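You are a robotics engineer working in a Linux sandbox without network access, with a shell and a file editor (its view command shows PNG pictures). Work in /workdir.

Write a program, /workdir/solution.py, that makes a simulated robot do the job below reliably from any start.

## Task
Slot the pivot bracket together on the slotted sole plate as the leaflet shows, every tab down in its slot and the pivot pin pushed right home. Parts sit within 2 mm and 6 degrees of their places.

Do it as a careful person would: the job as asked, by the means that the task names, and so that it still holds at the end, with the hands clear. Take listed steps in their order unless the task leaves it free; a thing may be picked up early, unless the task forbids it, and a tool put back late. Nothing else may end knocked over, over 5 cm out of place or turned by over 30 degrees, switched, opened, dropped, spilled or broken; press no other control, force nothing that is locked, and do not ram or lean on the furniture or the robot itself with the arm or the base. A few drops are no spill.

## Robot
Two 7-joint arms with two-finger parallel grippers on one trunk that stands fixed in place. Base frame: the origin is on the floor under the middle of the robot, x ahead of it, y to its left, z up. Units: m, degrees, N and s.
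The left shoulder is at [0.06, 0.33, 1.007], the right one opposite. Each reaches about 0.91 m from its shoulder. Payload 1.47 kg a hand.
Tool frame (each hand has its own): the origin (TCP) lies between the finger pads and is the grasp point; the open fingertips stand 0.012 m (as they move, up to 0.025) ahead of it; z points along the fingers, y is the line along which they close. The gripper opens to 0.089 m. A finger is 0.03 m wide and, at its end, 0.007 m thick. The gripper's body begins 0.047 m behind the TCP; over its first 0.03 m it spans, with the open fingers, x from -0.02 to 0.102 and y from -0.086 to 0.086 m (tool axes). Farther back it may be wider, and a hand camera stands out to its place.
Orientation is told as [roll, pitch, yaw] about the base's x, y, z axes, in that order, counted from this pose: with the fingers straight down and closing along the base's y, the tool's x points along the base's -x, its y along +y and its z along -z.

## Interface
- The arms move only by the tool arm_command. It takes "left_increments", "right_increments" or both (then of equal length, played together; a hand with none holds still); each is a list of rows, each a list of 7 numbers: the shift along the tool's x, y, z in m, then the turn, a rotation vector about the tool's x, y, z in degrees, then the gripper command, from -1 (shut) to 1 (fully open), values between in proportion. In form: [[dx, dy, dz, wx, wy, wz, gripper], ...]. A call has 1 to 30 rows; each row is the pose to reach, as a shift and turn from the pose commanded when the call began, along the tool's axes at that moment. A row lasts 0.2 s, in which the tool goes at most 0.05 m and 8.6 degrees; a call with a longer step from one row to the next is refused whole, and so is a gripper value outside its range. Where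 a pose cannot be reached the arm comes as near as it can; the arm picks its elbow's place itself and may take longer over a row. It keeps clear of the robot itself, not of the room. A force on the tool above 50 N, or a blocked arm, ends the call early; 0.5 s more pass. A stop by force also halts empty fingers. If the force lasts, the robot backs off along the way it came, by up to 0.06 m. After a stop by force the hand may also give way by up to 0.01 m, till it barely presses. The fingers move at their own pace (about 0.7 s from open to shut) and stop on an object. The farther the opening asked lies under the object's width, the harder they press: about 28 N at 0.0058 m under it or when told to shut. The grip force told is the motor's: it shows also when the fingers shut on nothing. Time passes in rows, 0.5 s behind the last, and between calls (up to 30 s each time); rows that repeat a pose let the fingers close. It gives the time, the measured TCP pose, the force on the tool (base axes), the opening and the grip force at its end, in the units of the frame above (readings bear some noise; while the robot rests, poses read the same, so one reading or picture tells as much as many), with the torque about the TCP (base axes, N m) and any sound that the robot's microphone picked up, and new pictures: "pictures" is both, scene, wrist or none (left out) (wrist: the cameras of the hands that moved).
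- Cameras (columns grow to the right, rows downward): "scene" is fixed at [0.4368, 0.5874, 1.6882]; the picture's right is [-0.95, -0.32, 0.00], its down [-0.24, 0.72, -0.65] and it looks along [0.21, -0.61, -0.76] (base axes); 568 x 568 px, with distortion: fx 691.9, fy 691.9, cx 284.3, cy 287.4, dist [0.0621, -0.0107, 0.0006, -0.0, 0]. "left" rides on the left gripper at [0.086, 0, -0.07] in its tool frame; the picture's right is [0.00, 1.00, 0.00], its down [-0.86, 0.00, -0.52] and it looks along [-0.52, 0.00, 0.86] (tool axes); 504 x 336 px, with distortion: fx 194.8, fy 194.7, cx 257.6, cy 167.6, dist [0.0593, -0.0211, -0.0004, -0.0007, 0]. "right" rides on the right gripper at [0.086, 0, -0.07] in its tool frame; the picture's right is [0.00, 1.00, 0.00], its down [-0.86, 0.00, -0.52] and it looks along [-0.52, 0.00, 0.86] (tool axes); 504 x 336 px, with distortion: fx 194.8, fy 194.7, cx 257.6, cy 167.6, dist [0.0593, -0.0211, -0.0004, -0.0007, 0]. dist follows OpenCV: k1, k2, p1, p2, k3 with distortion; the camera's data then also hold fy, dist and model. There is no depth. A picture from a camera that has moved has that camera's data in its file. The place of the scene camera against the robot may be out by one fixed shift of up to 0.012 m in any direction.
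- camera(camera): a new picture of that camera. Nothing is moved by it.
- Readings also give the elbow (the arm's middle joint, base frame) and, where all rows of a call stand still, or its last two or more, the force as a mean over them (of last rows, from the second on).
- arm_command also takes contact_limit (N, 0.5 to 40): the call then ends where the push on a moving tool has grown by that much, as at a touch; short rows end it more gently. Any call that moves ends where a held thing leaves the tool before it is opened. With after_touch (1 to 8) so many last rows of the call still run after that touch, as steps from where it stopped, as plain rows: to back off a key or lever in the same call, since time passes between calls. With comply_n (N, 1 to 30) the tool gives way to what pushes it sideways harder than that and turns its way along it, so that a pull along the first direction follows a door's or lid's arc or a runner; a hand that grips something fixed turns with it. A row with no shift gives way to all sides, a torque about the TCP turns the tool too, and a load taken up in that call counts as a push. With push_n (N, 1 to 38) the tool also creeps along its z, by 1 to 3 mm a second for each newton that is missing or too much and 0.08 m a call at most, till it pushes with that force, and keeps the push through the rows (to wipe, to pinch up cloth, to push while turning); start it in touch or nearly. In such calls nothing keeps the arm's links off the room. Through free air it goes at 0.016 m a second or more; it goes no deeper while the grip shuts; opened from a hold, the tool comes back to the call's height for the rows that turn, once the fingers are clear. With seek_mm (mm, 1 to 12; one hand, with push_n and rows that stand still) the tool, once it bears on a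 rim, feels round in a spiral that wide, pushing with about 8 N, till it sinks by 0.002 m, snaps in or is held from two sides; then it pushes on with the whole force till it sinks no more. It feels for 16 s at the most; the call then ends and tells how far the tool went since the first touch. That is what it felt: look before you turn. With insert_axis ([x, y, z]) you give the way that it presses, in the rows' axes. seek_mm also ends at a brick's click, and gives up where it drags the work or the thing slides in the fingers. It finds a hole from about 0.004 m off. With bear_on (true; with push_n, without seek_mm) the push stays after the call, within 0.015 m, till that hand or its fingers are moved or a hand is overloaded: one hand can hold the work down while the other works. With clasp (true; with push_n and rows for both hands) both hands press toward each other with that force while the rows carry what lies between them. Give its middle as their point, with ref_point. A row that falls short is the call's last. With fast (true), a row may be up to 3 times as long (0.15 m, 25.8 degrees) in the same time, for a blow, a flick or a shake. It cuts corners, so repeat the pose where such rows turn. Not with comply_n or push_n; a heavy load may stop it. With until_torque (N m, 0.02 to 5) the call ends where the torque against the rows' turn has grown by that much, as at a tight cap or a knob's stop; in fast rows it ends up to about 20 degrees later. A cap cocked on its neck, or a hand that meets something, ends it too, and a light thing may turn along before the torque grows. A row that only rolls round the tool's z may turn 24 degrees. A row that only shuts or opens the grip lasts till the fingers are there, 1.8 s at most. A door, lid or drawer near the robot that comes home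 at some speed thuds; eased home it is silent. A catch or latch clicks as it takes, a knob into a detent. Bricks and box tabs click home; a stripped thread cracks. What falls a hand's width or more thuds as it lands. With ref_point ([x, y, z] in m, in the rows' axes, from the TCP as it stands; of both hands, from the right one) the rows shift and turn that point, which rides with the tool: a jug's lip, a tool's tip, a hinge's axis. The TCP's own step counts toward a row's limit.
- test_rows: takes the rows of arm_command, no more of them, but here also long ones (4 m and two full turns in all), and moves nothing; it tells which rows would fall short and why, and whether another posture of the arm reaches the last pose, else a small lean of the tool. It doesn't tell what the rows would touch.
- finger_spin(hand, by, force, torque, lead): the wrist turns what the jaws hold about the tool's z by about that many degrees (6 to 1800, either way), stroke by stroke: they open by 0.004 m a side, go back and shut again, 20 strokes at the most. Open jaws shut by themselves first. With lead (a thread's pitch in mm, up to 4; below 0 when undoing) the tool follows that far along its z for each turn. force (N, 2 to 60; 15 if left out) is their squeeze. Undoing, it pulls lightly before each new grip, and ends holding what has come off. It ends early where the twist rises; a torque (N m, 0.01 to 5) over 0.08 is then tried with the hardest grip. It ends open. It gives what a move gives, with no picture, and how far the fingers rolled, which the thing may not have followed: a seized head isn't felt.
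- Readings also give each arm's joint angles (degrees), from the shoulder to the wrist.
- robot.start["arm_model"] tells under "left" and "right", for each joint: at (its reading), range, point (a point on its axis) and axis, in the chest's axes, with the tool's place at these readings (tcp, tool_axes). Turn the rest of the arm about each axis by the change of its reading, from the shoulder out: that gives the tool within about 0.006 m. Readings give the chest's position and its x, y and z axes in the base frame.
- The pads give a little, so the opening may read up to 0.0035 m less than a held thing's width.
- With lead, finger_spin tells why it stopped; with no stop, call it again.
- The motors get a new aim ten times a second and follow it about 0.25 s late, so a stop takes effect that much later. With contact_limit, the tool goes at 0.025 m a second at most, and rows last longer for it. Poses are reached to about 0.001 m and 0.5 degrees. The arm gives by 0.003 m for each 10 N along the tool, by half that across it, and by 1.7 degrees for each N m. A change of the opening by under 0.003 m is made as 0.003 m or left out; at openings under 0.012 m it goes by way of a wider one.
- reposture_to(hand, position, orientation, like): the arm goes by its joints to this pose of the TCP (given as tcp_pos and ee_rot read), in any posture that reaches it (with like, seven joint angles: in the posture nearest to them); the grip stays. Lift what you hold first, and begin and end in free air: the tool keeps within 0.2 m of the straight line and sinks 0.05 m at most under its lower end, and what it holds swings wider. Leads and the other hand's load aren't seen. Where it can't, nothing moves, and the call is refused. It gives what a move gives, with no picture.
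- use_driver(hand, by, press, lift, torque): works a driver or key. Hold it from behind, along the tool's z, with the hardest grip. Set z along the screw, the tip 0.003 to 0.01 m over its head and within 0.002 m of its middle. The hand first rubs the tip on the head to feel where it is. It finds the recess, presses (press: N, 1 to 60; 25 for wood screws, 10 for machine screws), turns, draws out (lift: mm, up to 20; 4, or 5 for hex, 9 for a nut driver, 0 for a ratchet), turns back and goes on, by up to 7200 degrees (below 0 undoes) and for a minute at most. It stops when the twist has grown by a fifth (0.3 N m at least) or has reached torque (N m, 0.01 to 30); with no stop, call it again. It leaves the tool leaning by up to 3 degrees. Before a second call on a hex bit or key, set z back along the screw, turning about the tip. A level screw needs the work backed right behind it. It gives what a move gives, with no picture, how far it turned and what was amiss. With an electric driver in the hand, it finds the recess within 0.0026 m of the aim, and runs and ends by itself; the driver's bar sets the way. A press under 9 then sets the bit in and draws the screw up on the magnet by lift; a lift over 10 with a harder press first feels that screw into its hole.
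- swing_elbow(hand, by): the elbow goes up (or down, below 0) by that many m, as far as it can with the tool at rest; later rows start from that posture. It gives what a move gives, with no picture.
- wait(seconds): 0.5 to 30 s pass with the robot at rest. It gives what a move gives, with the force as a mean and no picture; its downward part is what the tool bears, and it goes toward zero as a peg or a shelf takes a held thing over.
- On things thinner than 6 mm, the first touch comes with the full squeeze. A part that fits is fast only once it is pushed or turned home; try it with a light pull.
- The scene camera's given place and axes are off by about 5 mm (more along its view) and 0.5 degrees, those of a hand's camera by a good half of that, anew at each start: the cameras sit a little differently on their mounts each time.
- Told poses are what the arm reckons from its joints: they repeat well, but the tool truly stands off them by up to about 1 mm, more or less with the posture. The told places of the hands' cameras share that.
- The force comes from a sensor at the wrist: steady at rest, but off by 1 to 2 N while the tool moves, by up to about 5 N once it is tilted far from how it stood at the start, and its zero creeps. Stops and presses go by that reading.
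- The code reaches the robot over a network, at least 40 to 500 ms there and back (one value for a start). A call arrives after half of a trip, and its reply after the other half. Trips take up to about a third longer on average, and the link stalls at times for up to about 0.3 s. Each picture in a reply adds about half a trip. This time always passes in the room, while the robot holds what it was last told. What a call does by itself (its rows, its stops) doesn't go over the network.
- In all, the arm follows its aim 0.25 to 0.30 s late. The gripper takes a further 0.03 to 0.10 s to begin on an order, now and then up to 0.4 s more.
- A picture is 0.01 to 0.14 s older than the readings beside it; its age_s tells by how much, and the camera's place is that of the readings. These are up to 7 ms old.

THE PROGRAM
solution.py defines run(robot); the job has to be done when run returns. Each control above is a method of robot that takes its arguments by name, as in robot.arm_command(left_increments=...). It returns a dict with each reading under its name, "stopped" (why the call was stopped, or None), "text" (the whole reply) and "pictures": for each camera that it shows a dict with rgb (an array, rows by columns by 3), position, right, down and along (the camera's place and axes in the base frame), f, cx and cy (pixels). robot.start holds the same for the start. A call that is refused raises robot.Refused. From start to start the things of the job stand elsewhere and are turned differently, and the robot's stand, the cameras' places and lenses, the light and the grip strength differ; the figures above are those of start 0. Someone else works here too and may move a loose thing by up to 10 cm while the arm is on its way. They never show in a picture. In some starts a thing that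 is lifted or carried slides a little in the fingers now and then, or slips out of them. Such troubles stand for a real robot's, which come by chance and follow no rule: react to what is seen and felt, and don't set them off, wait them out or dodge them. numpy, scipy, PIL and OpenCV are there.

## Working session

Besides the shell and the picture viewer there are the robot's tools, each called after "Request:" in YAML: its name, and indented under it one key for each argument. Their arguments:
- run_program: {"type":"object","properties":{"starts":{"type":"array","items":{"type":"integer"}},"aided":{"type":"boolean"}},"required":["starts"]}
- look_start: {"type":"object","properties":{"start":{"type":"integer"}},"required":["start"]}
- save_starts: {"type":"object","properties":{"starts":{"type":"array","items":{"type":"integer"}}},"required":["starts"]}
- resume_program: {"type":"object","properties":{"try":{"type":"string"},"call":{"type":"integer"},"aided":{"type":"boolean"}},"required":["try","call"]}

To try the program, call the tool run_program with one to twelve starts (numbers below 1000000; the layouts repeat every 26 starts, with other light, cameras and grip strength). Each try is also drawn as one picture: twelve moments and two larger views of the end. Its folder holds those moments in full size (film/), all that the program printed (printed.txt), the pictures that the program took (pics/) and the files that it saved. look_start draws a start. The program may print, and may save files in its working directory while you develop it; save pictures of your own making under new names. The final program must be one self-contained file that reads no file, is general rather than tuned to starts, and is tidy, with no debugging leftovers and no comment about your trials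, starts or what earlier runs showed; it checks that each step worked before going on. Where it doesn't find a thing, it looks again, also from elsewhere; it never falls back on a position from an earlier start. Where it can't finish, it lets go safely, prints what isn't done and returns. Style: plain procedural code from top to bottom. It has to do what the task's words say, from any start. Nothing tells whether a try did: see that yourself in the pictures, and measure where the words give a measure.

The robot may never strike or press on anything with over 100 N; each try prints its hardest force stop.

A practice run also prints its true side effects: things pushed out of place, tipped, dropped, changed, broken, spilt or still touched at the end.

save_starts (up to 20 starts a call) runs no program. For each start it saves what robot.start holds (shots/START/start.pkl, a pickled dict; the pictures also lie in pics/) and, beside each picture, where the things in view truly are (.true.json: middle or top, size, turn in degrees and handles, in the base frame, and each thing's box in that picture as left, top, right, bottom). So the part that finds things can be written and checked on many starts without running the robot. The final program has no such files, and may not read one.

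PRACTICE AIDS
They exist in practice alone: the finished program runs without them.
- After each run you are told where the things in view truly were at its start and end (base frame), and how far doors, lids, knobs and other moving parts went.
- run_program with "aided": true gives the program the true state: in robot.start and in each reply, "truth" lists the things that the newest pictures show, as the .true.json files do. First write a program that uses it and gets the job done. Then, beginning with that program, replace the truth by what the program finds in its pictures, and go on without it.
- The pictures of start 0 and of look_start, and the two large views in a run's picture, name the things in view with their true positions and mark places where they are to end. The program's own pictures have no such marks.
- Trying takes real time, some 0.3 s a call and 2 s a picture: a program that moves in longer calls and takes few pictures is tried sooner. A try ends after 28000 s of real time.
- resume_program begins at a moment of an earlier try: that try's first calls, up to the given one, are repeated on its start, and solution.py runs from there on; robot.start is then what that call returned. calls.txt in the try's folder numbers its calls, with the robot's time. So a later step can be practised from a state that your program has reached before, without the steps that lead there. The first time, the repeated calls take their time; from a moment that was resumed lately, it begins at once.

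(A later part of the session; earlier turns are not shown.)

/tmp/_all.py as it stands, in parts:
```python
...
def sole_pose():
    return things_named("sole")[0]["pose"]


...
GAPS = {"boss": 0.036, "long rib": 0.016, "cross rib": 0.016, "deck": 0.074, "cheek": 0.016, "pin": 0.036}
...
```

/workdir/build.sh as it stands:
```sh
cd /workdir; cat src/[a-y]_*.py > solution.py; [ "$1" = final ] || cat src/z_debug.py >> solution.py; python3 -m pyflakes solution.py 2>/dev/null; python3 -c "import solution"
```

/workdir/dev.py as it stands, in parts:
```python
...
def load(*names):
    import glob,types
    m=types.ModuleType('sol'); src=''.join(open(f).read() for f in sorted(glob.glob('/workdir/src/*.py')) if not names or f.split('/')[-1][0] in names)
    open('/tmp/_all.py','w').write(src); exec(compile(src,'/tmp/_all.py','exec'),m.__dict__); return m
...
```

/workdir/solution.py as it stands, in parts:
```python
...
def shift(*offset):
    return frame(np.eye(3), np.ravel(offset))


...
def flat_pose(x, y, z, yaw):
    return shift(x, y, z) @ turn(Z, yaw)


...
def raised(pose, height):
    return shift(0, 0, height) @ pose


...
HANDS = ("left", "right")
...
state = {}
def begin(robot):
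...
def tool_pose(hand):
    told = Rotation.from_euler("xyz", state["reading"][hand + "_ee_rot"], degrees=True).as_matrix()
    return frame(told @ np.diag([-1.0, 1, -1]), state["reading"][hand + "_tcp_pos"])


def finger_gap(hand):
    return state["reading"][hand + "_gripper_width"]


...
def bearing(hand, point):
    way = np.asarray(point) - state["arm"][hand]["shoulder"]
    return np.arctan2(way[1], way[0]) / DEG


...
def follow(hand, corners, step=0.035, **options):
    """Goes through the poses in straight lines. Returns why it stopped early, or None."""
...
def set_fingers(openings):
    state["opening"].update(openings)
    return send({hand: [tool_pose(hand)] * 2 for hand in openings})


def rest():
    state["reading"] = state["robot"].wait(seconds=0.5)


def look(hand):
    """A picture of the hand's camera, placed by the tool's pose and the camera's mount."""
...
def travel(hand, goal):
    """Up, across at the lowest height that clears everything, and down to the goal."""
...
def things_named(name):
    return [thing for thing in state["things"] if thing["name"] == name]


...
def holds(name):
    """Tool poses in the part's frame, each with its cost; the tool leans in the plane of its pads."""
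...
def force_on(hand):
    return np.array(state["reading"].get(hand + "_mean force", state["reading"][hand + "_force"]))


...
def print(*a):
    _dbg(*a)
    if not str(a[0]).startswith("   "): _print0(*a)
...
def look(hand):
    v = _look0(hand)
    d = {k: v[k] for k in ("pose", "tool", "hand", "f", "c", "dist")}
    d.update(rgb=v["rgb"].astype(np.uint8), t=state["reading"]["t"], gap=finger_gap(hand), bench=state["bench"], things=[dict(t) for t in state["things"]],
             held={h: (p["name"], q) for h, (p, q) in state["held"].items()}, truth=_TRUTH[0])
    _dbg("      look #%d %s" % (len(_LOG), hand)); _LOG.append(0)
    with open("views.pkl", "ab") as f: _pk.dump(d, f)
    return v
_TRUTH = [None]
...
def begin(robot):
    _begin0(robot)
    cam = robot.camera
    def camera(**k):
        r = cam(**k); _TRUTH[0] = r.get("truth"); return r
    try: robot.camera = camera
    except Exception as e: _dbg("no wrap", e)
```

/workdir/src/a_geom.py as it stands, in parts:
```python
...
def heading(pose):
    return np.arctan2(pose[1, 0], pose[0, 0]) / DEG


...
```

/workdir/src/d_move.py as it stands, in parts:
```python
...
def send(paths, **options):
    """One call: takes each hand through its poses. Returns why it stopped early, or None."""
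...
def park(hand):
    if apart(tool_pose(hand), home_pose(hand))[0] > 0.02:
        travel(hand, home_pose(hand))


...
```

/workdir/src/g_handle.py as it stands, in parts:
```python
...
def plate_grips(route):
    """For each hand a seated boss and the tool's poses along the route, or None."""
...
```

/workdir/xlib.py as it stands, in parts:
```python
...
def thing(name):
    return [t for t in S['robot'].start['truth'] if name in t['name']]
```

```bash
cd /workdir && sed -n '/== boss/,/== long rib/p' runs/009_start0/log.txt | cut -c1-230 | head -130
```

```text
== boss right [0.587 0.064 0.744] tilt 5
       110.8 l n22 [0.44 0.36 0.99] e[-2.1 -0.9  0.6] a0.6 F[-0.2, -0.5, -0.2] T[0.07, -0.03, -0.01] w88.8 q7 17 el0.42 s0.382  
       111.8 l n1 [0.44 0.36 0.99] e[ 0.  -0.1  0.7] a0.2 F[-0.3, -0.2, -0.1] T[0.02, -0.03, -0.01] w88.8 q7 16 el0.42 s0.382  
       116.2 r n17 [0.586 0.064 0.823] e[0.2 1.4 0.9] a0.2 F[-0.2, 0.0, 0.4] T[-0.01, -0.01, -0.02] w88.8 q7 22 el-0.24 s0.562  
      look #16 right
   part fit boss 0.9 78 [0.77 0.53 0.07 0.   0.   0.  ]
       118.4 r n2 [0.586 0.065 0.808] e[-0.6 -0.8  0.1] a0.3 F[0.1, 0.2, 0.3] T[-0.04, 0.03, -0.02] w36.0 q7 23 el-0.24 s0.562  
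       120.7 r n2 [0.586 0.065 0.773] e[ 0.7 -0.2  0.2] a0.2 F[0.1, 0.0, 0.3] T[0.0, 0.03, -0.01] w36.0 q7 23 el-0.24 s0.561 {'contact_limit': 6} 
       121.7 r n1 [0.586 0.065 0.773] e[0.8 0.  0.4] a0.5 F[-0.1, 0.3, 0.2] T[-0.06, 0.0, -0.02] w36.0 q7 24 el-0.24 s0.561  
       122.7 r n1 [0.586 0.065 0.773] e[-0.9  0.2 -1.2] a0.4 F[0.3, -0.2, 0.1] T[0.01, 0.06, -0.01] w36.0 q7 24 el-0.24 s0.561  
       123.8 r n1 [0.586 0.065 0.773] e[ 0.2 -0.3 -0.1] a0.3 F[0.0, -0.2, 0.3] T[0.02, 0.01, -0.01] w36.0 q7 24 el-0.24 s0.561  
       125.3 r n2 [0.586 0.064 0.773] e[-0.1  0.1  0. ] a0.0 F[0.2, 0.2, 0.4] T[-0.02, 0.06, -0.02] w24.0 q7 24 el-0.24 s0.560  
       126.6 r n2 [0.586 0.064 0.785] e[-0.2 -0.3  0.2] a0.0 F[-0.1, 0.1, -0.1] T[-0.02, 0.0, -0.02] w24.0 q7 23 el-0.24 s0.561  
       128.5 r n10 [ 0.666 -0.158  0.785] e[-49.7 137.4  30.6] a3.2 F[-0.2, 0.0, 0.0] T[-0.02, -0.01, -0.02] w0.0 q7 13 el-0.29 s0.534  stopped in row 5 (right hand): the held thing left the tool; the commanded pose is now the mea
         >> stopped in row 5 (right hand) the held thing left the tool; the commanded pose is now the measured one
      look #17 right
   held fit boss 0.02 1 [-0.02 -0.01  0.01  0.   -0.    0.  ]
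   sole fit 0.8 330 [-0.07 -0.03 -0.01  0.06  0.1  -0.02]
       130.8 r n5 [ 0.666 -0.158  0.783] e[-0.4  1.1  0.1] a0.2 F[-0.1, 0.8, 0.9] T[-0.1, 0.01, -0.02] w0.0 q7 -3 el-0.34 s0.534  
       131.8 r n1 [ 0.666 -0.158  0.783] e[ 0.4 -1.2  0.1] a0.1 F[-0.1, 0.0, 0.0] T[-0.01, 0.0, -0.02] w0.0 q7 -3 el-0.34 s0.534  
       132.9 r n1 [ 0.666 -0.158  0.783] e[-0.1 -0.4  0.1] a0.4 F[-0.1, 0.0, 0.3] T[0.0, 0.0, -0.02] w0.0 q7 -3 el-0.34 s0.534  
       134.3 r n3 [ 0.666 -0.158  0.772] e[ 0.4  0.  -0.4] a0.1 F[0.1, 0.2, 0.3] T[-0.04, 0.03, -0.02] w0.0 q7 -3 el-0.34 s0.535 {'contact_limit': 4} 
   left -2.45 [-0.21 -0.42 -2.45  0.1   0.4   0.07]
       135.9 r n2 [ 0.666 -0.158  0.772] e[ 0.1 -0.1  0.2] a0.1 F[-0.1, 0.0, 0.2] T[-0.02, 0.0, -0.02] w36.0 q7 -3 el-0.34 s0.536  
       137.6 r n4 [ 0.666 -0.158  0.817] e[-0.5  0.7  0.7] a0.0 F[0.0, -0.1, -0.2] T[0.01, 0.01, -0.02] w36.0 q7 -4 el-0.34 s0.538  
      look #18 right
   seat fit boss 0.23 73 [ 0.02 -0.26 -0.11  1.06 -0.02  0.  ]
== boss left [ 0.555 -0.119  0.745] tilt 5
       147.6 r n13 [ 0.44 -0.3   0.99] e[-1.2  1.1 -0.6] a0.5 F[0.2, 0.2, 0.3] T[-0.02, 0.04, -0.01] w36.0 q7 -10 el-0.27 s0.382  
       152.5 l n20 [ 0.555 -0.118  0.824] e[-0.1  0.3 -0.3] a0.3 F[0.0, -0.4, 0.0] T[0.06, 0.01, 0.0] w88.8 q7 -14 el0.13 s0.573  
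      look #19 left
   part fit boss 0.81 79 [ 0.02  0.13 -0.49  0.    0.    0.  ]
       154.1 l n2 [ 0.555 -0.118  0.808] e[-0.3 -0.2  0.1] a0.3 F[-0.2, -0.5, -0.2] T[0.08, -0.02, 0.0] w36.0 q7 -15 el0.13 s0.572  
       156.4 l n2 [ 0.555 -0.118  0.773] e[ 0.6 -0.2  0.1] a0.3 F[0.2, -0.4, 0.2] T[0.07, 0.04, -0.01] w36.0 q7 -15 el0.12 s0.570 {'contact_limit': 6} 
       157.4 l n1 [ 0.555 -0.118  0.773] e[-0.2 -0.3  0.5] a0.5 F[0.0, -0.5, -0.2] T[0.08, 0.02, 0.0] w36.0 q7 -15 el0.12 s0.570  
       158.4 l n1 [ 0.555 -0.118  0.773] e[ 0.1  0.  -0.5] a0.2 F[-0.3, -0.2, -0.5] T[0.03, -0.03, 0.0] w36.0 q7 -15 el0.12 s0.570  
       159.4 l n1 [ 0.555 -0.118  0.773] e[0.4 0.2 1. ] a0.4 F[0.1, -0.5, -0.3] T[0.07, 0.04, -0.01] w36.0 q7 -15 el0.12 s0.570  
       160.8 l n2 [ 0.555 -0.118  0.774] e[-0.2  0.2 -0.2] a0.1 F[0.0, 0.1, -0.2] T[0.01, 0.01, -0.01] w23.6 q7 -15 el0.12 s0.569  
       162.1 l n2 [ 0.555 -0.118  0.786] e[-0.1 -0.4 -0.1] a0.1 F[-0.1, -0.7, -1.0] T[0.1, -0.01, 0.0] w23.6 q7 -15 el0.12 s0.570  
       164.9 l n9 [0.697 0.025 0.786] e[ 0.1  0.9 -0.5] a0.2 F[-0.2, -0.6, -1.4] T[0.09, -0.02, 0.0] w23.6 q7 -39 el0.18 s0.612  
      look #20 left
   held fit boss 0.93 44 [-1.26  0.15 -1.39 -0.01 -1.04  0.  ]
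   sole fit 0.66 247 [ 1.69 -0.11 -0.68  0.44 -0.01  0.1 ]
       166.4 l n1 [0.697 0.027 0.784] e[-0.2 -1.  -0.2] a0.2 F[0.3, -0.5, -0.4] T[0.09, 0.05, 0.0] w23.6 q7 -39 el0.18 s0.611  
       167.4 l n1 [0.697 0.027 0.784] e[-0.5  0.1  0.6] a0.2 F[0.3, -0.5, -0.6] T[0.08, 0.05, 0.0] w23.6 q7 -40 el0.18 s0.611  
       168.4 l n1 [0.697 0.027 0.784] e[ 1.1  0.  -0. ] a0.6 F[0.1, -0.5, -0.2] T[0.05, 0.01, -0.01] w23.6 q7 -40 el0.18 s0.611  
       169.9 l n3 [0.698 0.027 0.773] e[-0.4 -0.1  2. ] a0.1 F[-0.4, -0.4, 1.8] T[0.11, 0.04, 0.0] w23.6 q7 -40 el0.18 s0.613 {'contact_limit': 4} 
   left -0.02 [ 0.52  0.27 -0.02 -0.4  -0.1  -0.38]
       171.4 l n2 [0.698 0.027 0.775] e[-0.2  0.3 -1.8] a0.0 F[-0.1, -0.3, -0.3] T[0.03, -0.01, -0.01] w35.5 q7 -40 el0.18 s0.612  
       172.8 l n3 [0.698 0.027 0.818] e[-0.4  0.1 -0.6] a0.0 F[0.0, 0.1, -0.5] T[0.0, 0.01, 0.0] w35.5 q7 -40 el0.18 s0.614  
      look #21 left
   seat fit boss 0.85 66 [-0.05  0.07 -0.84 -1.09 -0.74  0.  ]
== boss right [ 0.613 -0.049  0.744] tilt 10
       179.8 l n18 [0.44 0.36 0.99] e[-0.5 -0.3  0.7] a0.2 F[0.4, -0.4, -0.2] T[0.05, 0.07, 0.0] w35.5 q7 14 el0.41 s0.382  
       184.0 r n14 [ 0.61  -0.05   0.824] e[-0.4 -0.4 -1. ] a0.2 F[-0.4, 0.3, 0.0] T[-0.06, -0.04, -0.02] w88.3 q7 16 el-0.32 s0.502  
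      look #22 right
   part fit boss 0.85 80 [ 0.19  0.11 -0.17  0.    0.   -0.  ]
       186.2 r n2 [ 0.611 -0.05   0.809] e[-0.2 -0.2  0.3] a0.1 F[0.0, -0.2, 0.1] T[0.03, 0.02, -0.01] w35.5 q7 17 el-0.32 s0.501  
       188.5 r n2 [ 0.611 -0.05   0.774] e[ 0.1 -0.1  0.5] a0.1 F[-0.1, -0.4, 0.1] T[0.05, 0.0, 0.0] w35.5 q7 18 el-0.31 s0.500 {'contact_limit': 6} 
       189.9 r n2 [ 0.611 -0.05   0.775] e[-0.4  0.5 -0.4] a0.0 F[-0.4, 0.0, 0.2] T[-0.01, -0.02, -0.02] w23.6 q7 18 el-0.31 s0.501  
       191.1 r n2 [ 0.61  -0.05   0.786] e[0.2 0.3 0.1] a0.0 F[-0.1, -0.4, -0.7] T[0.06, 0.0, -0.01] w23.6 q7 18 el-0.31 s0.500  
       194.7 r n13 [ 0.767 -0.172  0.786] e[-0.1 -0.5  0.5] a0.3 F[0.0, -0.2, 0.5] T[0.04, 0.02, -0.01] w23.6 q7 50 el-0.29 s0.616  
      look #23 right
   held fit boss 0.74 44 [-0.75 -0.3   0.19 -0.04  1.31 -0.  ]
   sole fit 0.79 209 [-1.66 -0.35  0.97  0.11  0.07 -0.27]
       196.2 r n1 [ 0.767 -0.174  0.785] e[ 0.3  0.2 -0.2] a0.4 F[-0.2, -0.1, -0.1] T[0.01, -0.02, -0.01] w23.6 q7 50 el-0.29 s0.615  
       197.2 r n1 [ 0.767 -0.174  0.785] e[-0.4  0.5 -0.7] a0.4 F[-0.2, 0.1, -0.4] T[0.0, 0.0, -0.01] w23.6 q7 50 el-0.29 s0.615  
       198.2 r n1 [ 0.767 -0.174  0.785] e[ 0.7 -0.2  0.3] a0.6 F[-0.5, 0.1, -0.3] T[-0.03, -0.06, -0.01] w23.6 q7 50 el-0.29 s0.615  
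       199.6 r n3 [ 0.768 -0.174  0.774] e[-0.4 -0.6  0.9] a0.1 F[-0.5, -0.8, 0.8] T[0.03, -0.01, 0.0] w23.6 q7 51 el-0.29 s0.615 {'contact_limit': 4} 
   left -1.07 [ 0.5  -0.39 -1.08  0.39  0.2  -0.21]
       201.0 r n2 [ 0.767 -0.174  0.775] e[-0.2  0.3 -1.1] a0.0 F[-0.1, -0.1, 0.1] T[0.01, -0.01, -0.01] w36.0 q7 51 el-0.29 s0.615  
       202.4 r n3 [ 0.767 -0.174  0.819] e[-0.4 -0.3  0.2] a0.0 F[-0.2, 0.0, 0.2] T[0.01, -0.01, -0.01] w36.0 q7 49 el-0.29 s0.617  
      look #24 right
   seat fit boss 0.83 68 [-0.07 -0.13 -0.87  0.34  0.02  0.  ]
== boss left [ 0.558 -0.166  0.744] tilt 30
       207.3 r n16 [ 0.44 -0.3   0.99] e[0.1 0.6 0. ] a0.1 F[0.0, -0.2, 0.3] T[0.02, 0.01, -0.01] w36.0 q7 -7 el-0.29 s0.382  
       212.8 l n21 [ 0.552 -0.16   0.826] e[ 0.5 -0.3 -0.4] a0.2 F[-0.2, -1.7, -0.1] T[0.22, -0.03, 0.1] w88.8 q7 -23 el0.14 s0.506  
      look #25 left
   part fit boss 0.78 84 [ 0.39  0.16 -0.16 -0.   -0.    0.  ]
       215.1 l n2 [ 0.553 -0.161  0.811] e[-0.2  0.8  0.6] a0.3 F[-0.1, -1.8, 0.0] T[0.23, 0.0, 0.09] w36.4 q7 -24 el0.14 s0.506  
       217.3 l n2 [ 0.553 -0.161  0.776] e[ 0.3 -0.7  0.2] a0.2 F[0.3, -1.8, 0.0] T[0.24, 0.06, 0.08] w36.4 q7 -25 el0.13 s0.509 {'contact_limit': 6} 
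       218.3 l n1 [ 0.553 -0.161  0.776] e[-0.2  0.5 -0.1] a0.2 F[0.2, -1.6, 0.0] T[0.2, 0.03, 0.07] w36.4 q7 -26 el0.13 s0.509  
       219.4 l n1 [ 0.553 -0.161  0.776] e[ 0.5 -0.5  0.2] a0.3 F[-0.1, -1.8, 0.0] T[0.23, 0.0, 0.09] w36.4 q7 -26 el0.13 s0.509  
       220.4 l n1 [ 0.553 -0.161  0.776] e[-0.9  0.3  0. ] a0.2 F[-0.2, -1.9, -0.8] T[0.22, -0.05, 0.11] w36.4 q7 -25 el0.13 s0.509  
       221.8 l n2 [ 0.552 -0.16   0.776] e[ 0.3 -0.1 -0.3] a0.0 F[0.2, -1.6, -0.2] T[0.21, 0.01, 0.08] w23.6 q7 -26 el0.13 s0.508  
       223.1 l n2 [ 0.552 -0.16   0.787] e[ 0.1  0.2 -0.5] a0.1 F[0.0, -1.7, -0.6] T[0.22, 0.0, 0.09] w23.6 q7 -25 el0.13 s0.507  
       226.4 l n12 [0.793 0.01  0.789] e[ 0.8 -0.2 -0.3] a0.4 F[-0.7, -2.1, -0.2] T[0.28, -0.05, 0.15] w23.6 q7 -18 el0.18 s0.612  
      look #26 left
   held fit boss 0.68 56 [ 0.31  0.01 -0.6   0.   -1.13  0.  ]
   sole fit 0.76 229 [ 1.09 -0.38  0.31  0.08 -0.14  0.1 ]
       227.9 l n1 [0.794 0.011 0.787] e[-0.2 -0.5  0.2] a0.3 F[-0.5, -1.8, 0.1] T[0.25, -0.01, 0.13] w23.6 q7 -17 el0.18 s0.612  
       228.9 l n1 [0.794 0.011 0.787] e[-0.3 -0.5  0. ] a0.5 F[-0.7, -1.9, -0.3] T[0.26, -0.06, 0.15] w23.6 q7 -17 el0.18 s0.612  
       229.9 l n1 [0.794 0.011 0.787] e[ 0.3  0.1 -0.1] a0.3 F[-1.1, -2.2, -0.1] T[0.3, -0.11, 0.18] w23.6 q7 -18 el0.18 s0.612  
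       231.3 l n3 [0.794 0.011 0.776] e[-0.2  0.3  0.3] a0.1 F[-0.8, -1.9, 0.0] T[0.26, -0.08, 0.15] w23.6 q7 -18 el0.18 s0.614 {'contact_limit': 4} 
   left -1.68 [-0.17  0.38 -1.71  0.    0.2  -0.18]
       232.7 l n2 [0.794 0.012 0.776] e[0. 0. 0.] a0.0 F[-0.5, -2.0, 0.2] T[0.27, -0.04, 0.15] w35.5 q7 -18 el0.18 s0.614  
       234.3 l n3 [0.794 0.012 0.821] e[-0.5 -0.  -0.4] a0.1 F[-0.8, -2.4, -0.1] T[0.3, -0.1, 0.17] w35.5 q7 -17 el0.18 s0.611  
      look #27 left
   seat fit boss 0.85 73 [ 0.13  0.02 -1.17 -0.62 -2.57  0.  ]
   route [ 0.734 -0.074  0.746] 80.27533667926754 [ 0.59  -0.014  0.746] 90.0
       240.3 l n20 [0.44 0.36 0.99] e[-0.5  0.8 -1.5] a0.2 F[-0.1, -0.3, -0.6] T[0.05, -0.01, -0.01] w35.5 q7 13 el0.41 s0.382  
       244.8 l n18 [0.698 0.026 0.8  ] e[0.7 0.1 0.1] a0.2 F[-0.3, -0.9, 0.1] T[0.15, -0.03, 0.0] w35.5 q7 -10 el0.17 s0.610  
       246.6 l n1 [0.698 0.026 0.775] e[ 0.8 -0.2  0.6] a0.3 F[-0.4, -0.6, 0.0] T[0.1, -0.04, 0.0] w35.5 q7 -10 el0.17 s0.609 {'contact_limit': 6} 
       247.6 l n1 [0.698 0.026 0.775] e[-0.3 -0.4 -0. ] a0.2 F[-0.4, -0.5, -0.1] T[0.08, -0.04, 0.0] w35.5 q7 -10 el0.17 s0.609  
       248.7 l n1 [0.698 0.026 0.775] e[ 0.6 -0.5  0.3] a0.2 F[-0.3, -0.5, 0.0] T[0.07, -0.03, 0.0] w35.5 q7 -10 el0.17 s0.609  
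       249.7 l n1 [0.698 0.026 0.775] e[ 0.2  0.9 -0.3] a0.6 F[-0.5, -0.9, 0.2] T[0.13, -0.06, 0.0] w35.5 q7 -11 el0.17 s0.609  
       253.2 r n13 [ 0.668 -0.156  0.799] e[-0.5 -0.5 -1.1] a0.1 F[-0.5, -0.3, 0.4] T[0.03, -0.05, -0.02] w36.0 q7 12 el-0.32 s0.557  
       255.0 r n1 [ 0.668 -0.156  0.774] e[ 0.2 -0.2  0.6] a0.1 F[-0.3, -0.2, 0.2] T[0.02, -0.03, -0.01] w36.0 q7 12 el-0.32 s0.556 {'contact_limit': 6} 
       256.0 r n1 [ 0.668 -0.156  0.774] e[ 0.4 -0.2  0.9] a0.1 F[-0.1, -0.2, 0.2] T[0.03, 0.0, -0.01] w36.0 q7 12 el-0.32 s0.556  
       257.1 r n1 [ 0.668 -0.156  0.774] e[ 0.1 -0.4 -0. ] a0.1 F[-0.1, -0.2, 0.0] T[0.02, 0.0, -0.02] w36.0 q7 12 el-0.32 s0.556  
       258.7 l n2 [0.698 0.027 0.774] e[-0.1 -0.3  0.1] a0.0 F[-0.5, -1.5, -0.2] T[0.08, 0.0, 0.0] w23.6 q7 -11 el0.17 s0.608  
       258.7 r n2 [ 0.668 -0.156  0.774] e[-0.1  1.   0. ] a0.0 F[0.1, -0.2, -0.1] T[0.03, 0.03, -0.01] w0.0 q7 12 el-0.32 s0.556  
       264.3 l n24 [0.537 0.079 0.774] e[-0.7 -0.7 -0.1] a0.6 F[-0.3, -0.5, -0.3] T[0.08, -0.01, 0.0] w23.2 q7 -16 el0.19 s0.441  
       264.3 r n24 [ 0.538 -0.105  0.774] e[-0.1 -0.2 -0.7] a0.4 F[-0.1, 0.1, 0.3] T[-0.01, 0.0, -0.01] w0.0 q7 16 el-0.32 s0.452  
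       266.0 l n2 [0.536 0.079 0.774] e[0.3 0.1 0. ] a0.0 F[0.0, -0.7, -0.2] T[0.11, 0.01, 0.0] w35.5 q7 -16 el0.19 s0.441  
       266.0 r n2 [ 0.538 -0.106  0.773] e[ 0.1 -0.1  0. ] a0.0 F[-0.2, -0.3, 0.0] T[0.04, -0.02, -0.01] w36.0 q7 16 el-0.32 s0.451  
         >> heard thud, thud
       267.6 l n3 [0.536 0.079 0.844] e[ 0.  -0.4  0.8] a0.0 F[-0.3, -0.1, -0.7] T[0.01, -0.04, 0.0] w35.5 q7 -12 el0.22 s0.447  
       267.6 r n3 [ 0.538 -0.106  0.843] e[-0.2 -0.4  0.4] a0.1 F[-0.2, -0.2, 0.0] T[0.03, -0.01, -0.01] w36.0 q7 12 el-0.32 s0.458  
      look #28 left
      look #29 right
   sole fit 0.08 648 [ 0.16  0.64 -0.3  -0.    0.07 -0.24]
== long rib left [0.71  0.195 0.75 ] tilt 0
```

View /workdir/runs/009_start0/film.png

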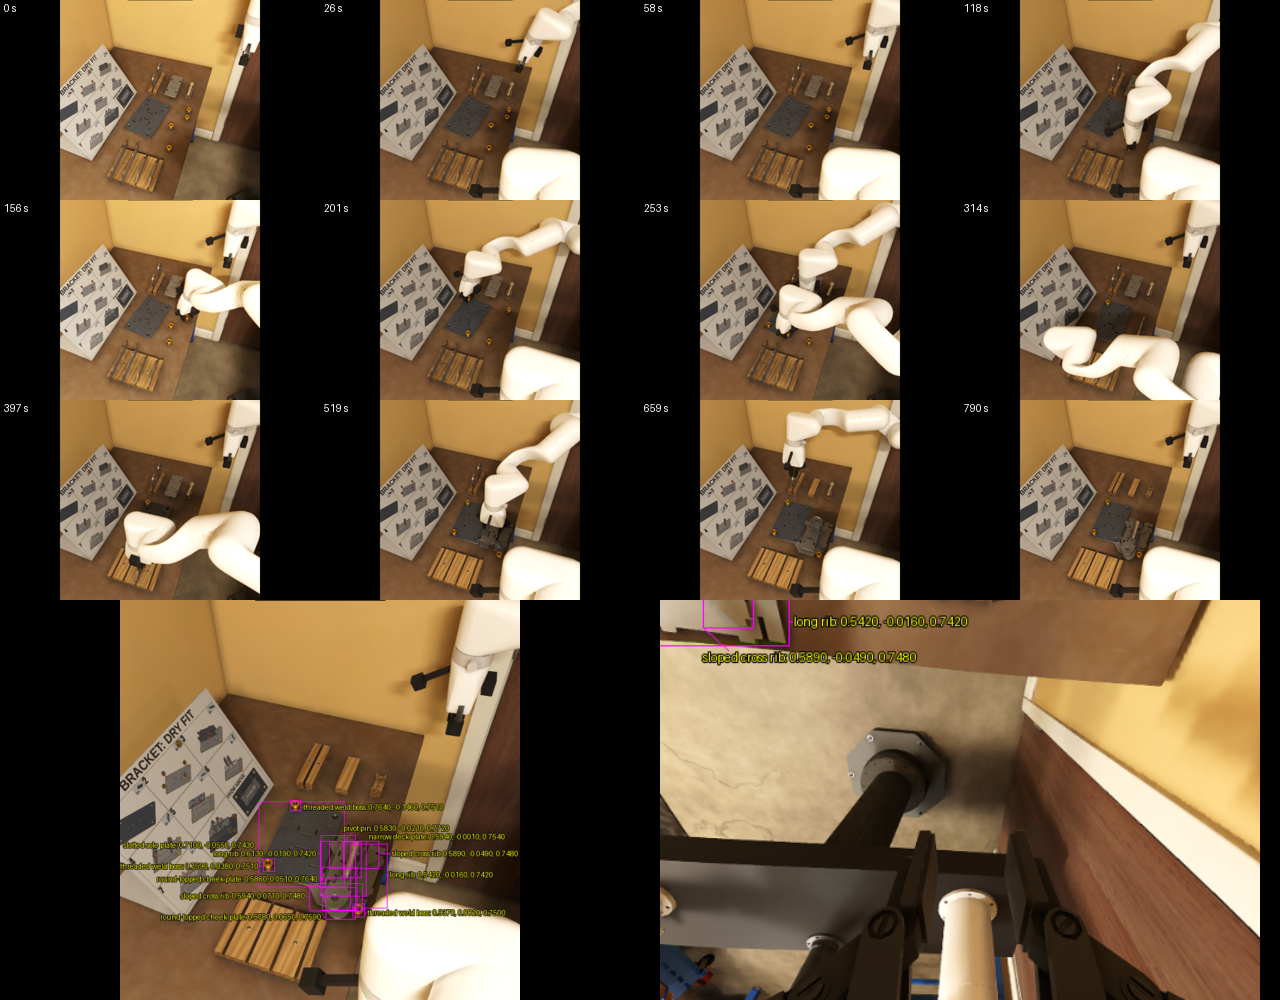

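```bash
cd /workdir && sed -n '1,6p;84,100p' runs/009_start0/calls.txt | cut -c1-200; cat > mkres.py <<'EOF'
"""usage: mkres.py RUN LOOK snippet.py  -> solution.py that restores the state of that look and runs snippet's run2()"""
import sys,pickle,base64,os,numpy as np
run,k=sys.argv[1],int(sys.argv[2])
V=[]
with open(f'/workdir/runs/{run}/views.pkl','rb') as f:
    while True:
        try: V.append(pickle.load(f))
        except EOFError: break
v=V[k]; mount={}
for w in V[:k+1]: mount[w['hand']]=np.linalg.inv(w['tool'])@w['pose']
for w in V[16:]: mount[w['hand']]=np.linalg.inv(w['tool'])@w['pose']
n=int(run.split('start')[1])
st=pickle.load(open(f'/workdir/shots/{n%26}/start.pkl','rb'))
S=dict(things=v['things'],bench=v['bench'],mount=mount,held=v['held'],arm_model=st['arm_model'],opening=v.get('opening'),extra=v.get('extra',{}))
os.system('sh /workdir/build.sh')
open('/workdir/solution.py','a').write('''
import base64
_S=_pk.loads(base64.b64decode(%r))
def run(robot):
    robot.start.setdefault("arm_model", _S["arm_model"]); robot.start.setdefault("chest position", [0,0,1.007])
    for h in HANDS:
        if h+"_tcp_pos" not in robot.start: robot.start.update(robot.wait(seconds=0.5))
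    begin(robot)
    state.update(things=_S["things"], bench=_S["bench"], mount=_S["mount"], **_S["extra"])
    state["side_fence"] = min(thing["pose"][1, 3] - (0.19 if thing["name"] == "deck" else 0.07) for thing in state["things"])
    for h in HANDS: state["opening"][h] = _S["opening"][h] if _S["opening"] else finger_gap(h)
    for h,(n,q) in _S["held"].items():
        c=[t for t in things_named(n) if t["seat"] is None]
        state["held"][h]=(next((t for t in c if t.get("in hand")), c[0]),q); state["opening"][h]=0
    run2()
'''%base64.b64encode(pickle.dumps(S))+open(sys.argv[3]).read())
t=v['t']; best=None
for line in open(f'/workdir/runs/{run}/calls.txt'):
    p=line.split()
    if 'camera' in line and p and p[0].rstrip(':.').isdigit():
        print(line.strip()[:90]) if any(abs(float(x)-t)<2.5 for x in __import__('re').findall(r'\d+\.\d+',line)[:1]) else None
EOF
cat > e1.py <<'EOF'
def run2():
    hand="left"
    b=[t for t in things_named("boss") if t["seat"] is not None]
    boss=min(b,key=lambda t:np.linalg.norm(t["pose"][:2,3]-[0.698,0.027]))
    p=boss["pose"][:3,3]
    state["opening"][hand]=0.036
    g=flat_pose(*p,bearing(hand,p))@list(holds("boss"))[1][0]
    travel(hand,raised(g,0.025)); follow(hand,[g],contact_limit=6); set_fingers({hand:0})
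    rest(); print("F0",force_on(hand))
    for k in range(12):
        follow(hand,[shift(-0.002 if k<6 else -0.005,0,0)@tool_pose(hand)])
        print(k,np.round(tool_pose(hand)[:3,3]-g[:3,3],4),force_on(hand),state["reading"][hand+"_torque"],finger_gap(hand))
        if k%3==2: look(hand); print([ (t["name"][:9],t["centre"],t["yaw"],t["tilt"]) for t in _TRUTH[0] if "sole" in t["name"] or "boss" in t["name"]])
    set_fingers({hand:0.036}); follow(hand,[raised(tool_pose(hand),0.04)])
EOF
python3 mkres.py 009_start0 27 e1.py
```

```text
1 3.9 s reposture_to
2 8.0 s reposture_to
3 10.3 s arm_command
4 10.6 s camera
5 13.6 s arm_command
6 13.8 s camera
84 195.0 s camera
85 196.2 s arm_command
86 197.2 s arm_command
87 198.2 s arm_command
88 199.6 s arm_command
89 201.0 s arm_command
90 202.4 s arm_command
91 202.7 s camera
92 207.3 s arm_command
93 212.8 s arm_command
94 213.1 s camera
95 215.1 s arm_command
96 217.3 s arm_command
97 218.3 s arm_command
98 219.4 s arm_command
99 220.4 s arm_command
100 221.8 s arm_command
110 234.6 s camera
```

Request:
resume_program:
  try: "009_start0"
  call: 109
  aided: true

```text
start 0: the program ran to its end; ended at 259 s after 22 calls; force stops 0; side effects: none; picture: runs/010_start0/film.png
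truly, at the start (base frame, m): slotted sole plate middle [0.733, -0.075, 0.743], turned -100.0 degrees; long rib middle [0.71, 0.195, 0.771], turned -90.0 degrees; sloped cross rib middle [0.61, 0.195, 0.769], turned -90.0 degrees; round-topped cheek plate middle [0.765, -0.247, 0.799], turned -90.0 degrees; long rib middle [0.76, 0.195, 0.771], turned -90.0 degrees; sloped cross rib middle [0.66, 0.195, 0.769], turned -90.0 degrees; round-topped cheek plate middle [0.765, -0.333, 0.799], turned -90.0 degrees; narrow deck plate middle [0.67, -0.29, 0.765], turned -90.0 degrees; threaded weld boss middle [0.586, 0.064, 0.75], turned 154.0 degrees; threaded weld boss middle [0.612, -0.049, 0.75], turned 84.0 degrees; threaded weld boss middle [0.555, -0.119, 0.75], turned -117.0 degrees; threaded weld boss middle [0.557, -0.165, 0.75], turned 4.0 degrees; pivot pin middle [0.584, -0.29, 0.764], turned 0.0 degrees; blue stop pin middle [0.587, 0.516, 0.768], turned -90.0 degrees; blue stop pin middle [0.587, 0.46, 0.768], turned -90.0 degrees; orange star knob middle [0.57, 0.585, 0.754], turned 0.0 degrees
truly, at the end (base frame, m): slotted sole plate middle [0.712, -0.067, 0.743], turned -87.0 degrees; long rib middle [0.71, 0.195, 0.771], turned -90.0 degrees; sloped cross rib middle [0.61, 0.195, 0.769], turned -90.0 degrees; round-topped cheek plate middle [0.765, -0.247, 0.799], turned -90.0 degrees; long rib middle [0.76, 0.195, 0.771], turned -90.0 degrees; sloped cross rib middle [0.66, 0.195, 0.769], turned -90.0 degrees; round-topped cheek plate middle [0.765, -0.333, 0.799], turned -90.0 degrees; narrow deck plate middle [0.67, -0.29, 0.765], turned -90.0 degrees; threaded weld boss middle [0.596, 0.035, 0.75], turned 159.0 degrees; threaded weld boss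 middle [0.768, -0.157, 0.751], turned 41.0 degrees; threaded weld boss middle [0.656, 0.023, 0.751], turned -128.0 degrees; threaded weld boss middle [0.76, 0.027, 0.751], turned 35.0 degrees; pivot pin middle [0.584, -0.29, 0.764], turned 0.0 degrees; bracket leaflet middle [0.956, 0.001, 0.873], turned -94.0 degrees
F0 [ 0.27 -0.48  0.97]
0 [-0.0006 -0.0001  0.0002] [ 3.5 -0.6  0.9] [0.12, -0.07, -0.01] 0.0236
1 [-0.0028 -0.0004  0.0001] [ 3.4 -0.9  0.7] [0.06, -0.1, 0.0] 0.0236
2 [-0.005  -0.0006  0.0001] [ 3.3 -0.8  0.1] [0.07, -0.09, 0.0] 0.0236
[('slotted s', [0.731, -0.074, 0.743], -98.0, 0), ('threaded ', [0.596, 0.035, 0.75], 159.0, 0), ('threaded ', [0.769, -0.173, 0.751], 29.0, 0), ('threaded ', [0.693, 0.024, 0.751], -128.0, 0), ('threaded ', [0.796, 0.01, 0.751], 24.0, 0)]
3 [-0.0072 -0.001   0.0001] [ 3.3 -1.1  0.5] [0.05, -0.11, 0.0] 0.0236
4 [-0.0095 -0.001   0.0003] [ 3.4 -1.7  0.2] [0.04, -0.1, 0.0] 0.0236
5 [-0.0116 -0.0014 -0.    ] [ 3.  -1.6  0.5] [0.08, -0.13, -0.01] 0.0236
[('slotted s', [0.728, -0.074, 0.743], -96.0, 0), ('threaded ', [0.596, 0.035, 0.75], 159.0, 0), ('threaded ', [0.769, -0.171, 0.751], 32.0, 0), ('threaded ', [0.686, 0.024, 0.751], -128.0, 0), ('threaded ', [0.79, 0.012, 0.751], 26.0, 0)]
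6 [-0.0166 -0.0015  0.0001] [ 3.5 -2.6  0.4] [0.07, -0.1, 0.0] 0.0236
7 [-0.0214 -0.0017  0.0001] [ 3.5 -2.3 -0.1] [-0.01, -0.16, 0.0] 0.0236
8 [-0.0263 -0.0018 -0.    ] [ 3.3 -2.1  0. ] [0.03, -0.12, 0.0] 0.0232
[('slotted s', [0.721, -0.071, 0.743], -92.0, 0), ('threaded ', [0.596, 0.035, 0.75], 159.0, 0), ('threaded ', [0.77, -0.165, 0.751], 36.0, 0), ('threaded ', [0.671, 0.023, 0.751], -128.0, 0), ('threaded ', [0.776, 0.019, 0.751], 31.0, 0)]
9 [-0.0313 -0.002   0.0004] [ 3.8 -2.4  0.4] [0.04, -0.11, 0.01] 0.0232
10 [-0.037  -0.0018 -0.0001] [ 3.6 -2.1  0.2] [0.02, -0.16, 0.02] 0.0232
11 [-0.042  -0.0024  0.0002] [ 3.4 -2.8  0. ] [0.05, -0.17, 0.02] 0.0232
[('slotted s', [0.712, -0.067, 0.743], -87.0, 0), ('threaded ', [0.596, 0.035, 0.75], 159.0, 0), ('threaded ', [0.768, -0.157, 0.751], 41.0, 0), ('threaded ', [0.656, 0.023, 0.751], -128.0, 0), ('threaded ', [0.76, 0.027, 0.751], 35.0, 0)]
```

```bash
cd /workdir && cat > e1.py <<'EOF'
def run2():
    b=[t for t in things_named("boss") if t["seat"] is not None]
    bad=min(b,key=lambda t:np.linalg.norm(t["pose"][:2,3]-[0.666,-0.158])); bad["seat"]=None; bad["pose"]=flat_pose(0.596,0.035,0.745,0)
    s=sole_pose()
    route=[flat_pose(s[0,3]-0.04*u,s[1,3]+0.03*u,s[2,3],heading(s)+25*u) for u in np.linspace(0,1,13)]
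    tools=plate_grips(route)
    for hand in HANDS: park(hand)
    for hand in HANDS:
        state["opening"][hand] = GAPS["boss"]
        travel(hand, raised(tools[hand][0], 0.025))
        follow(hand, [tools[hand][0]], contact_limit=6)
    set_fingers({hand: 0 for hand in HANDS})
    print({h:(np.round(tools[h][0][:3,3],3),finger_gap(h),force_on(h)) for h in HANDS})
    off={h:shift(tool_pose(h)[:3, 3] - tools[h][0][:3, 3]) for h in HANDS}
    for ks in ([1,2,3,4,5,6],[8,10,12],[9,6,3,0],[2,4,6,8,10,12]):
        send({h:[off[h]@tools[h][k] for k in ks] for h in HANDS})
        print(ks,{h:(finger_gap(h),force_on(h).tolist()) for h in HANDS})
        look("left"); print([ (t["centre"],t["yaw"],t["tilt"]) for t in _TRUTH[0] if "sole" in t["name"] or "boss" in t["name"]])
    set_fingers({hand: GAPS["boss"] for hand in HANDS})
    send({hand: [raised(tool_pose(hand), up) for up in (0.015, 0.04, 0.07)] for hand in HANDS})
    print(np.round(route[-1][:3,3],3),heading(route[-1]))
EOF
python3 mkres.py 009_start0 27 e1.py
```

```text
110 234.6 s camera
```

Request:
resume_program:
  try: "009_start0"
  call: 109
  aided: true

```text
start 0: the program ran to its end; ended at 267 s after 16 calls; force stops 0; side effects: none; picture: runs/011_start0/film.png
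truly, at the start (base frame, m): slotted sole plate middle [0.733, -0.075, 0.743], turned -100.0 degrees; long rib middle [0.71, 0.195, 0.771], turned -90.0 degrees; sloped cross rib middle [0.61, 0.195, 0.769], turned -90.0 degrees; round-topped cheek plate middle [0.765, -0.247, 0.799], turned -90.0 degrees; long rib middle [0.76, 0.195, 0.771], turned -90.0 degrees; sloped cross rib middle [0.66, 0.195, 0.769], turned -90.0 degrees; round-topped cheek plate middle [0.765, -0.333, 0.799], turned -90.0 degrees; narrow deck plate middle [0.67, -0.29, 0.765], turned -90.0 degrees; threaded weld boss middle [0.586, 0.064, 0.75], turned 154.0 degrees; threaded weld boss middle [0.612, -0.049, 0.75], turned 84.0 degrees; threaded weld boss middle [0.555, -0.119, 0.75], turned -117.0 degrees; threaded weld boss middle [0.557, -0.165, 0.75], turned 4.0 degrees; pivot pin middle [0.584, -0.29, 0.764], turned 0.0 degrees; blue stop pin middle [0.587, 0.516, 0.768], turned -90.0 degrees; blue stop pin middle [0.587, 0.46, 0.768], turned -90.0 degrees; orange star knob middle [0.57, 0.585, 0.754], turned 0.0 degrees
truly, at the end (base frame, m): slotted sole plate middle [0.71, -0.069, 0.743], turned -86.0 degrees; long rib middle [0.708, 0.195, 0.771], turned -90.0 degrees; sloped cross rib middle [0.61, 0.195, 0.769], turned -90.0 degrees; long rib middle [0.761, 0.195, 0.771], turned -90.0 degrees; sloped cross rib middle [0.66, 0.195, 0.769], turned -90.0 degrees; round-topped cheek plate middle [0.765, -0.333, 0.799], turned -90.0 degrees; narrow deck plate middle [0.67, -0.29, 0.765], turned -90.0 degrees; threaded weld boss middle [0.59, 0.034, 0.75], turned 159.0 degrees; threaded weld boss middle [0.774, -0.13, 0.758], turned 35.0 degrees; threaded weld boss middle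 [0.621, 0.031, 0.75], turned -133.0 degrees; threaded weld boss middle [0.757, 0.362, 0.752], turned -59.0 degrees; pivot pin middle [0.584, -0.29, 0.764], turned 0.0 degrees; bracket leaflet middle [0.956, 0.001, 0.873], turned -94.0 degrees
{'left': (array([0.698, 0.026, 0.775]), 0.0236, array([-0.36, -0.64,  0.16])), 'right': (array([ 0.769, -0.175,  0.776]), 0.0236, array([-0.28,  0.02,  0.56]))}
[1, 2, 3, 4, 5, 6] {'left': (0.0232, [2.5, -0.9, 1.3]), 'right': (0.0236, [1.6, -2.8, 1.5])}
[([0.716, -0.062, 0.743], -89.0, 0), ([0.596, 0.035, 0.75], 159.0, 0), ([0.66, 0.03, 0.754], -130.0, 14), ([0.766, 0.031, 0.751], 34.0, 0)]
[8, 10, 12] {'left': (0.0232, [5.1, -2.8, 2.7]), 'right': (0.0232, [0.8, -0.3, 1.7])}
[([0.698, -0.047, 0.743], -75.0, 0), ([0.591, 0.034, 0.75], 159.0, 0), ([0.621, 0.029, 0.755], -133.0, 20)]
[9, 6, 3, 0] {'left': (0.0232, [-1.2, -1.5, 6.3]), 'right': (0.0232, [-4.2, 8.4, 6.9])}
[([0.71, -0.067, 0.743], -87.0, 0), ([0.591, 0.034, 0.75], 159.0, 0), ([0.694, 0.024, 0.757], -131.0, 15)]
[2, 4, 6, 8, 10, 12] {'left': (0.0232, [0.5, -0.9, 0.5]), 'right': (0.0232, [0.0, -2.6, 7.6])}
[([0.71, -0.069, 0.743], -86.0, 0), ([0.59, 0.034, 0.75], 159.0, 0), ([0.618, 0.032, 0.751], -133.0, 16)]
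[ 0.694 -0.044  0.746] 105.27533667926754
```

```bash
cd /workdir && ls runs/011_start0/pics runs/011_start0/film | head -40; cat runs/011_start0/log.txt | cut -c1-200 | grep -v "^\[(" | tail -32; python3 - <<'EOF'
import cv2,glob,numpy as np
F=sorted(glob.glob('/workdir/runs/011_start0/pics/*left.png'))[-4:]
im=[cv2.resize(cv2.imread(f),None,fx=1.4,fy=1.4) for f in F]
cv2.imwrite('/workdir/v/m.png',np.vstack([np.hstack(im[:2]),np.hstack(im[2:])]))
EOF
```

```text
runs/011_start0/film:
00_233s.png
01_233s.png
02_246s.png
03_246s.png
04_246s.png
05_246s.png
06_260s.png
07_260s.png
08_260s.png
09_260s.png
10_267s.png
11_267s.png

runs/011_start0/pics:
142_left.json
142_left.png
144_left.json
144_left.png
147_left.json
147_left.png
149_left.json
149_left.png
       239.7 l n20 [0.44 0.36 0.99] e[-0.1  0.7 -1.7] a0.2 F[-0.4, -0.4, -0.3] T[0.07, -0.05, -0.01] w35.5 q7 13 el0.41 s0.382  
       244.2 l n18 [0.698 0.026 0.8  ] e[-1.  -0.1 -1.1] a0.3 F[0.0, -0.4, -0.3] T[0.07, 0.01, 0.0] w35.5 q7 -10 el0.17 s0.610  
       246.0 l n1 [0.698 0.026 0.775] e[0.8 0.  1. ] a0.4 F[-0.1, -0.7, -0.2] T[0.11, 0.0, 0.01] w35.5 q7 -10 el0.17 s0.609 {'contact_limit': 6} 
       250.2 r n16 [ 0.769 -0.175  0.801] e[ 0.5 -0.1 -0.5] a0.1 F[-0.3, -0.3, 0.2] T[0.05, -0.02, -0.01] w36.0 q7 -34 el-0.32 s0.618  
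       252.1 r n1 [ 0.769 -0.175  0.776] e[-0.9 -0.3  0.3] a0.1 F[-0.6, 0.0, -0.2] T[0.01, -0.06, -0.02] w35.5 q7 -34 el-0.32 s0.618 {'contact_limit': 6} 
       253.8 l n2 [0.698 0.025 0.776] e[0. 0. 0.] a0.0 F[-0.2, -0.8, 0.1] T[0.11, 0.0, 0.0] w23.6 q7 -10 el0.17 s0.610  
       253.8 r n2 [ 0.768 -0.176  0.776] e[0.6 0.2 0.9] a0.5 F[0.1, 0.2, 0.7] T[0.03, -0.03, -0.01] w23.6 q7 -34 el-0.32 s0.616  
{'left': (array([0.698, 0.026, 0.775]), 0.0236, array([-0.36, -0.64,  0.16])), 'right': (array([ 0.769, -0.175,  0.776]), 0.0236, array([-0.28,  0.02,  0.56]))}
       255.9 l n6 [0.658 0.03  0.776] e[1.8 0.8 2.2] a0.2 F[2.5, -0.9, 1.3] T[0.1, -0.07, 0.02] w23.2 q7 -13 el0.17 s0.571  
       255.9 r n6 [ 0.769 -0.15   0.777] e[ 0.2 -2.2 -0.3] a0.3 F[1.6, -2.8, 1.5] T[-0.04, -0.03, -0.01] w23.6 q7 -35 el-0.31 s0.624  
[1, 2, 3, 4, 5, 6] {'left': (0.0232, [2.5, -0.9, 1.3]), 'right': (0.0236, [1.6, -2.8, 1.5])}
      look #0 left
       257.8 l n3 [0.62  0.031 0.776] e[ 1.2 -0.8  1.6] a0.7 F[5.1, -2.8, 2.7] T[0.12, -0.22, 0.03] w23.2 q7 -14 el0.17 s0.537  
       257.8 r n3 [ 0.767 -0.121  0.777] e[0.1 2.7 3.4] a0.3 F[0.8, -0.3, 1.7] T[0.02, 0.1, -0.01] w23.2 q7 -35 el-0.29 s0.630  
[8, 10, 12] {'left': (0.0232, [5.1, -2.8, 2.7]), 'right': (0.0232, [0.8, -0.3, 1.7])}
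      look #1 left
       260.2 l n4 [0.698 0.025 0.776] e[-2.7 -1.4  1.1] a0.6 F[-1.2, -1.5, 6.3] T[0.12, 0.04, 0.01] w23.2 q7 -10 el0.17 s0.610  
       260.2 r n4 [ 0.768 -0.176  0.777] e[-3.4 10.  -0.2] a1.1 F[-4.2, 8.4, 6.9] T[0.27, 0.1, 0.04] w23.2 q7 -34 el-0.32 s0.617  
[9, 6, 3, 0] {'left': (0.0232, [-1.2, -1.5, 6.3]), 'right': (0.0232, [-4.2, 8.4, 6.9])}
      look #2 left
       262.6 l n6 [0.62  0.031 0.776] e[-0.6  1.1 -5.4] a0.2 F[0.5, -0.9, 0.5] T[0.12, 0.02, 0.01] w23.2 q7 -14 el0.16 s0.537  
       262.6 r n6 [ 0.767 -0.121  0.777] e[  4.9 -11.5   1.5] a1.7 F[0.0, -2.6, 7.6] T[0.0, 0.01, -0.01] w23.2 q7 -34 el-0.30 s0.630  
[2, 4, 6, 8, 10, 12] {'left': (0.0232, [0.5, -0.9, 0.5]), 'right': (0.0232, [0.0, -2.6, 7.6])}
      look #3 left
       265.3 l n2 [0.619 0.032 0.77 ] e[-0.3  0.8 -0.1] a0.1 F[0.0, -0.8, -0.2] T[0.13, 0.01, 0.0] w35.5 q7 -15 el0.17 s0.537  
       265.3 r n2 [ 0.772 -0.133  0.779] e[-0.4  0.6 -0.1] a0.0 F[-0.1, -0.3, 0.2] T[0.04, -0.01, 0.0] w35.5 q7 -34 el-0.30 s0.629  
       266.8 l n3 [0.619 0.033 0.84 ] e[ 0.9 -0.8  0.1] a0.0 F[-0.2, -1.0, -0.3] T[0.15, -0.01, 0.0] w35.5 q7 -12 el0.18 s0.541  
       266.8 r n3 [ 0.772 -0.132  0.849] e[-0.5  0.3 -6.2] a0.8 F[-0.2, -0.2, 0.0] T[0.03, -0.01, -0.02] w35.5 q7 -35 el-0.29 s0.633  
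[ 0.694 -0.044  0.746] 105.27533667926754
```

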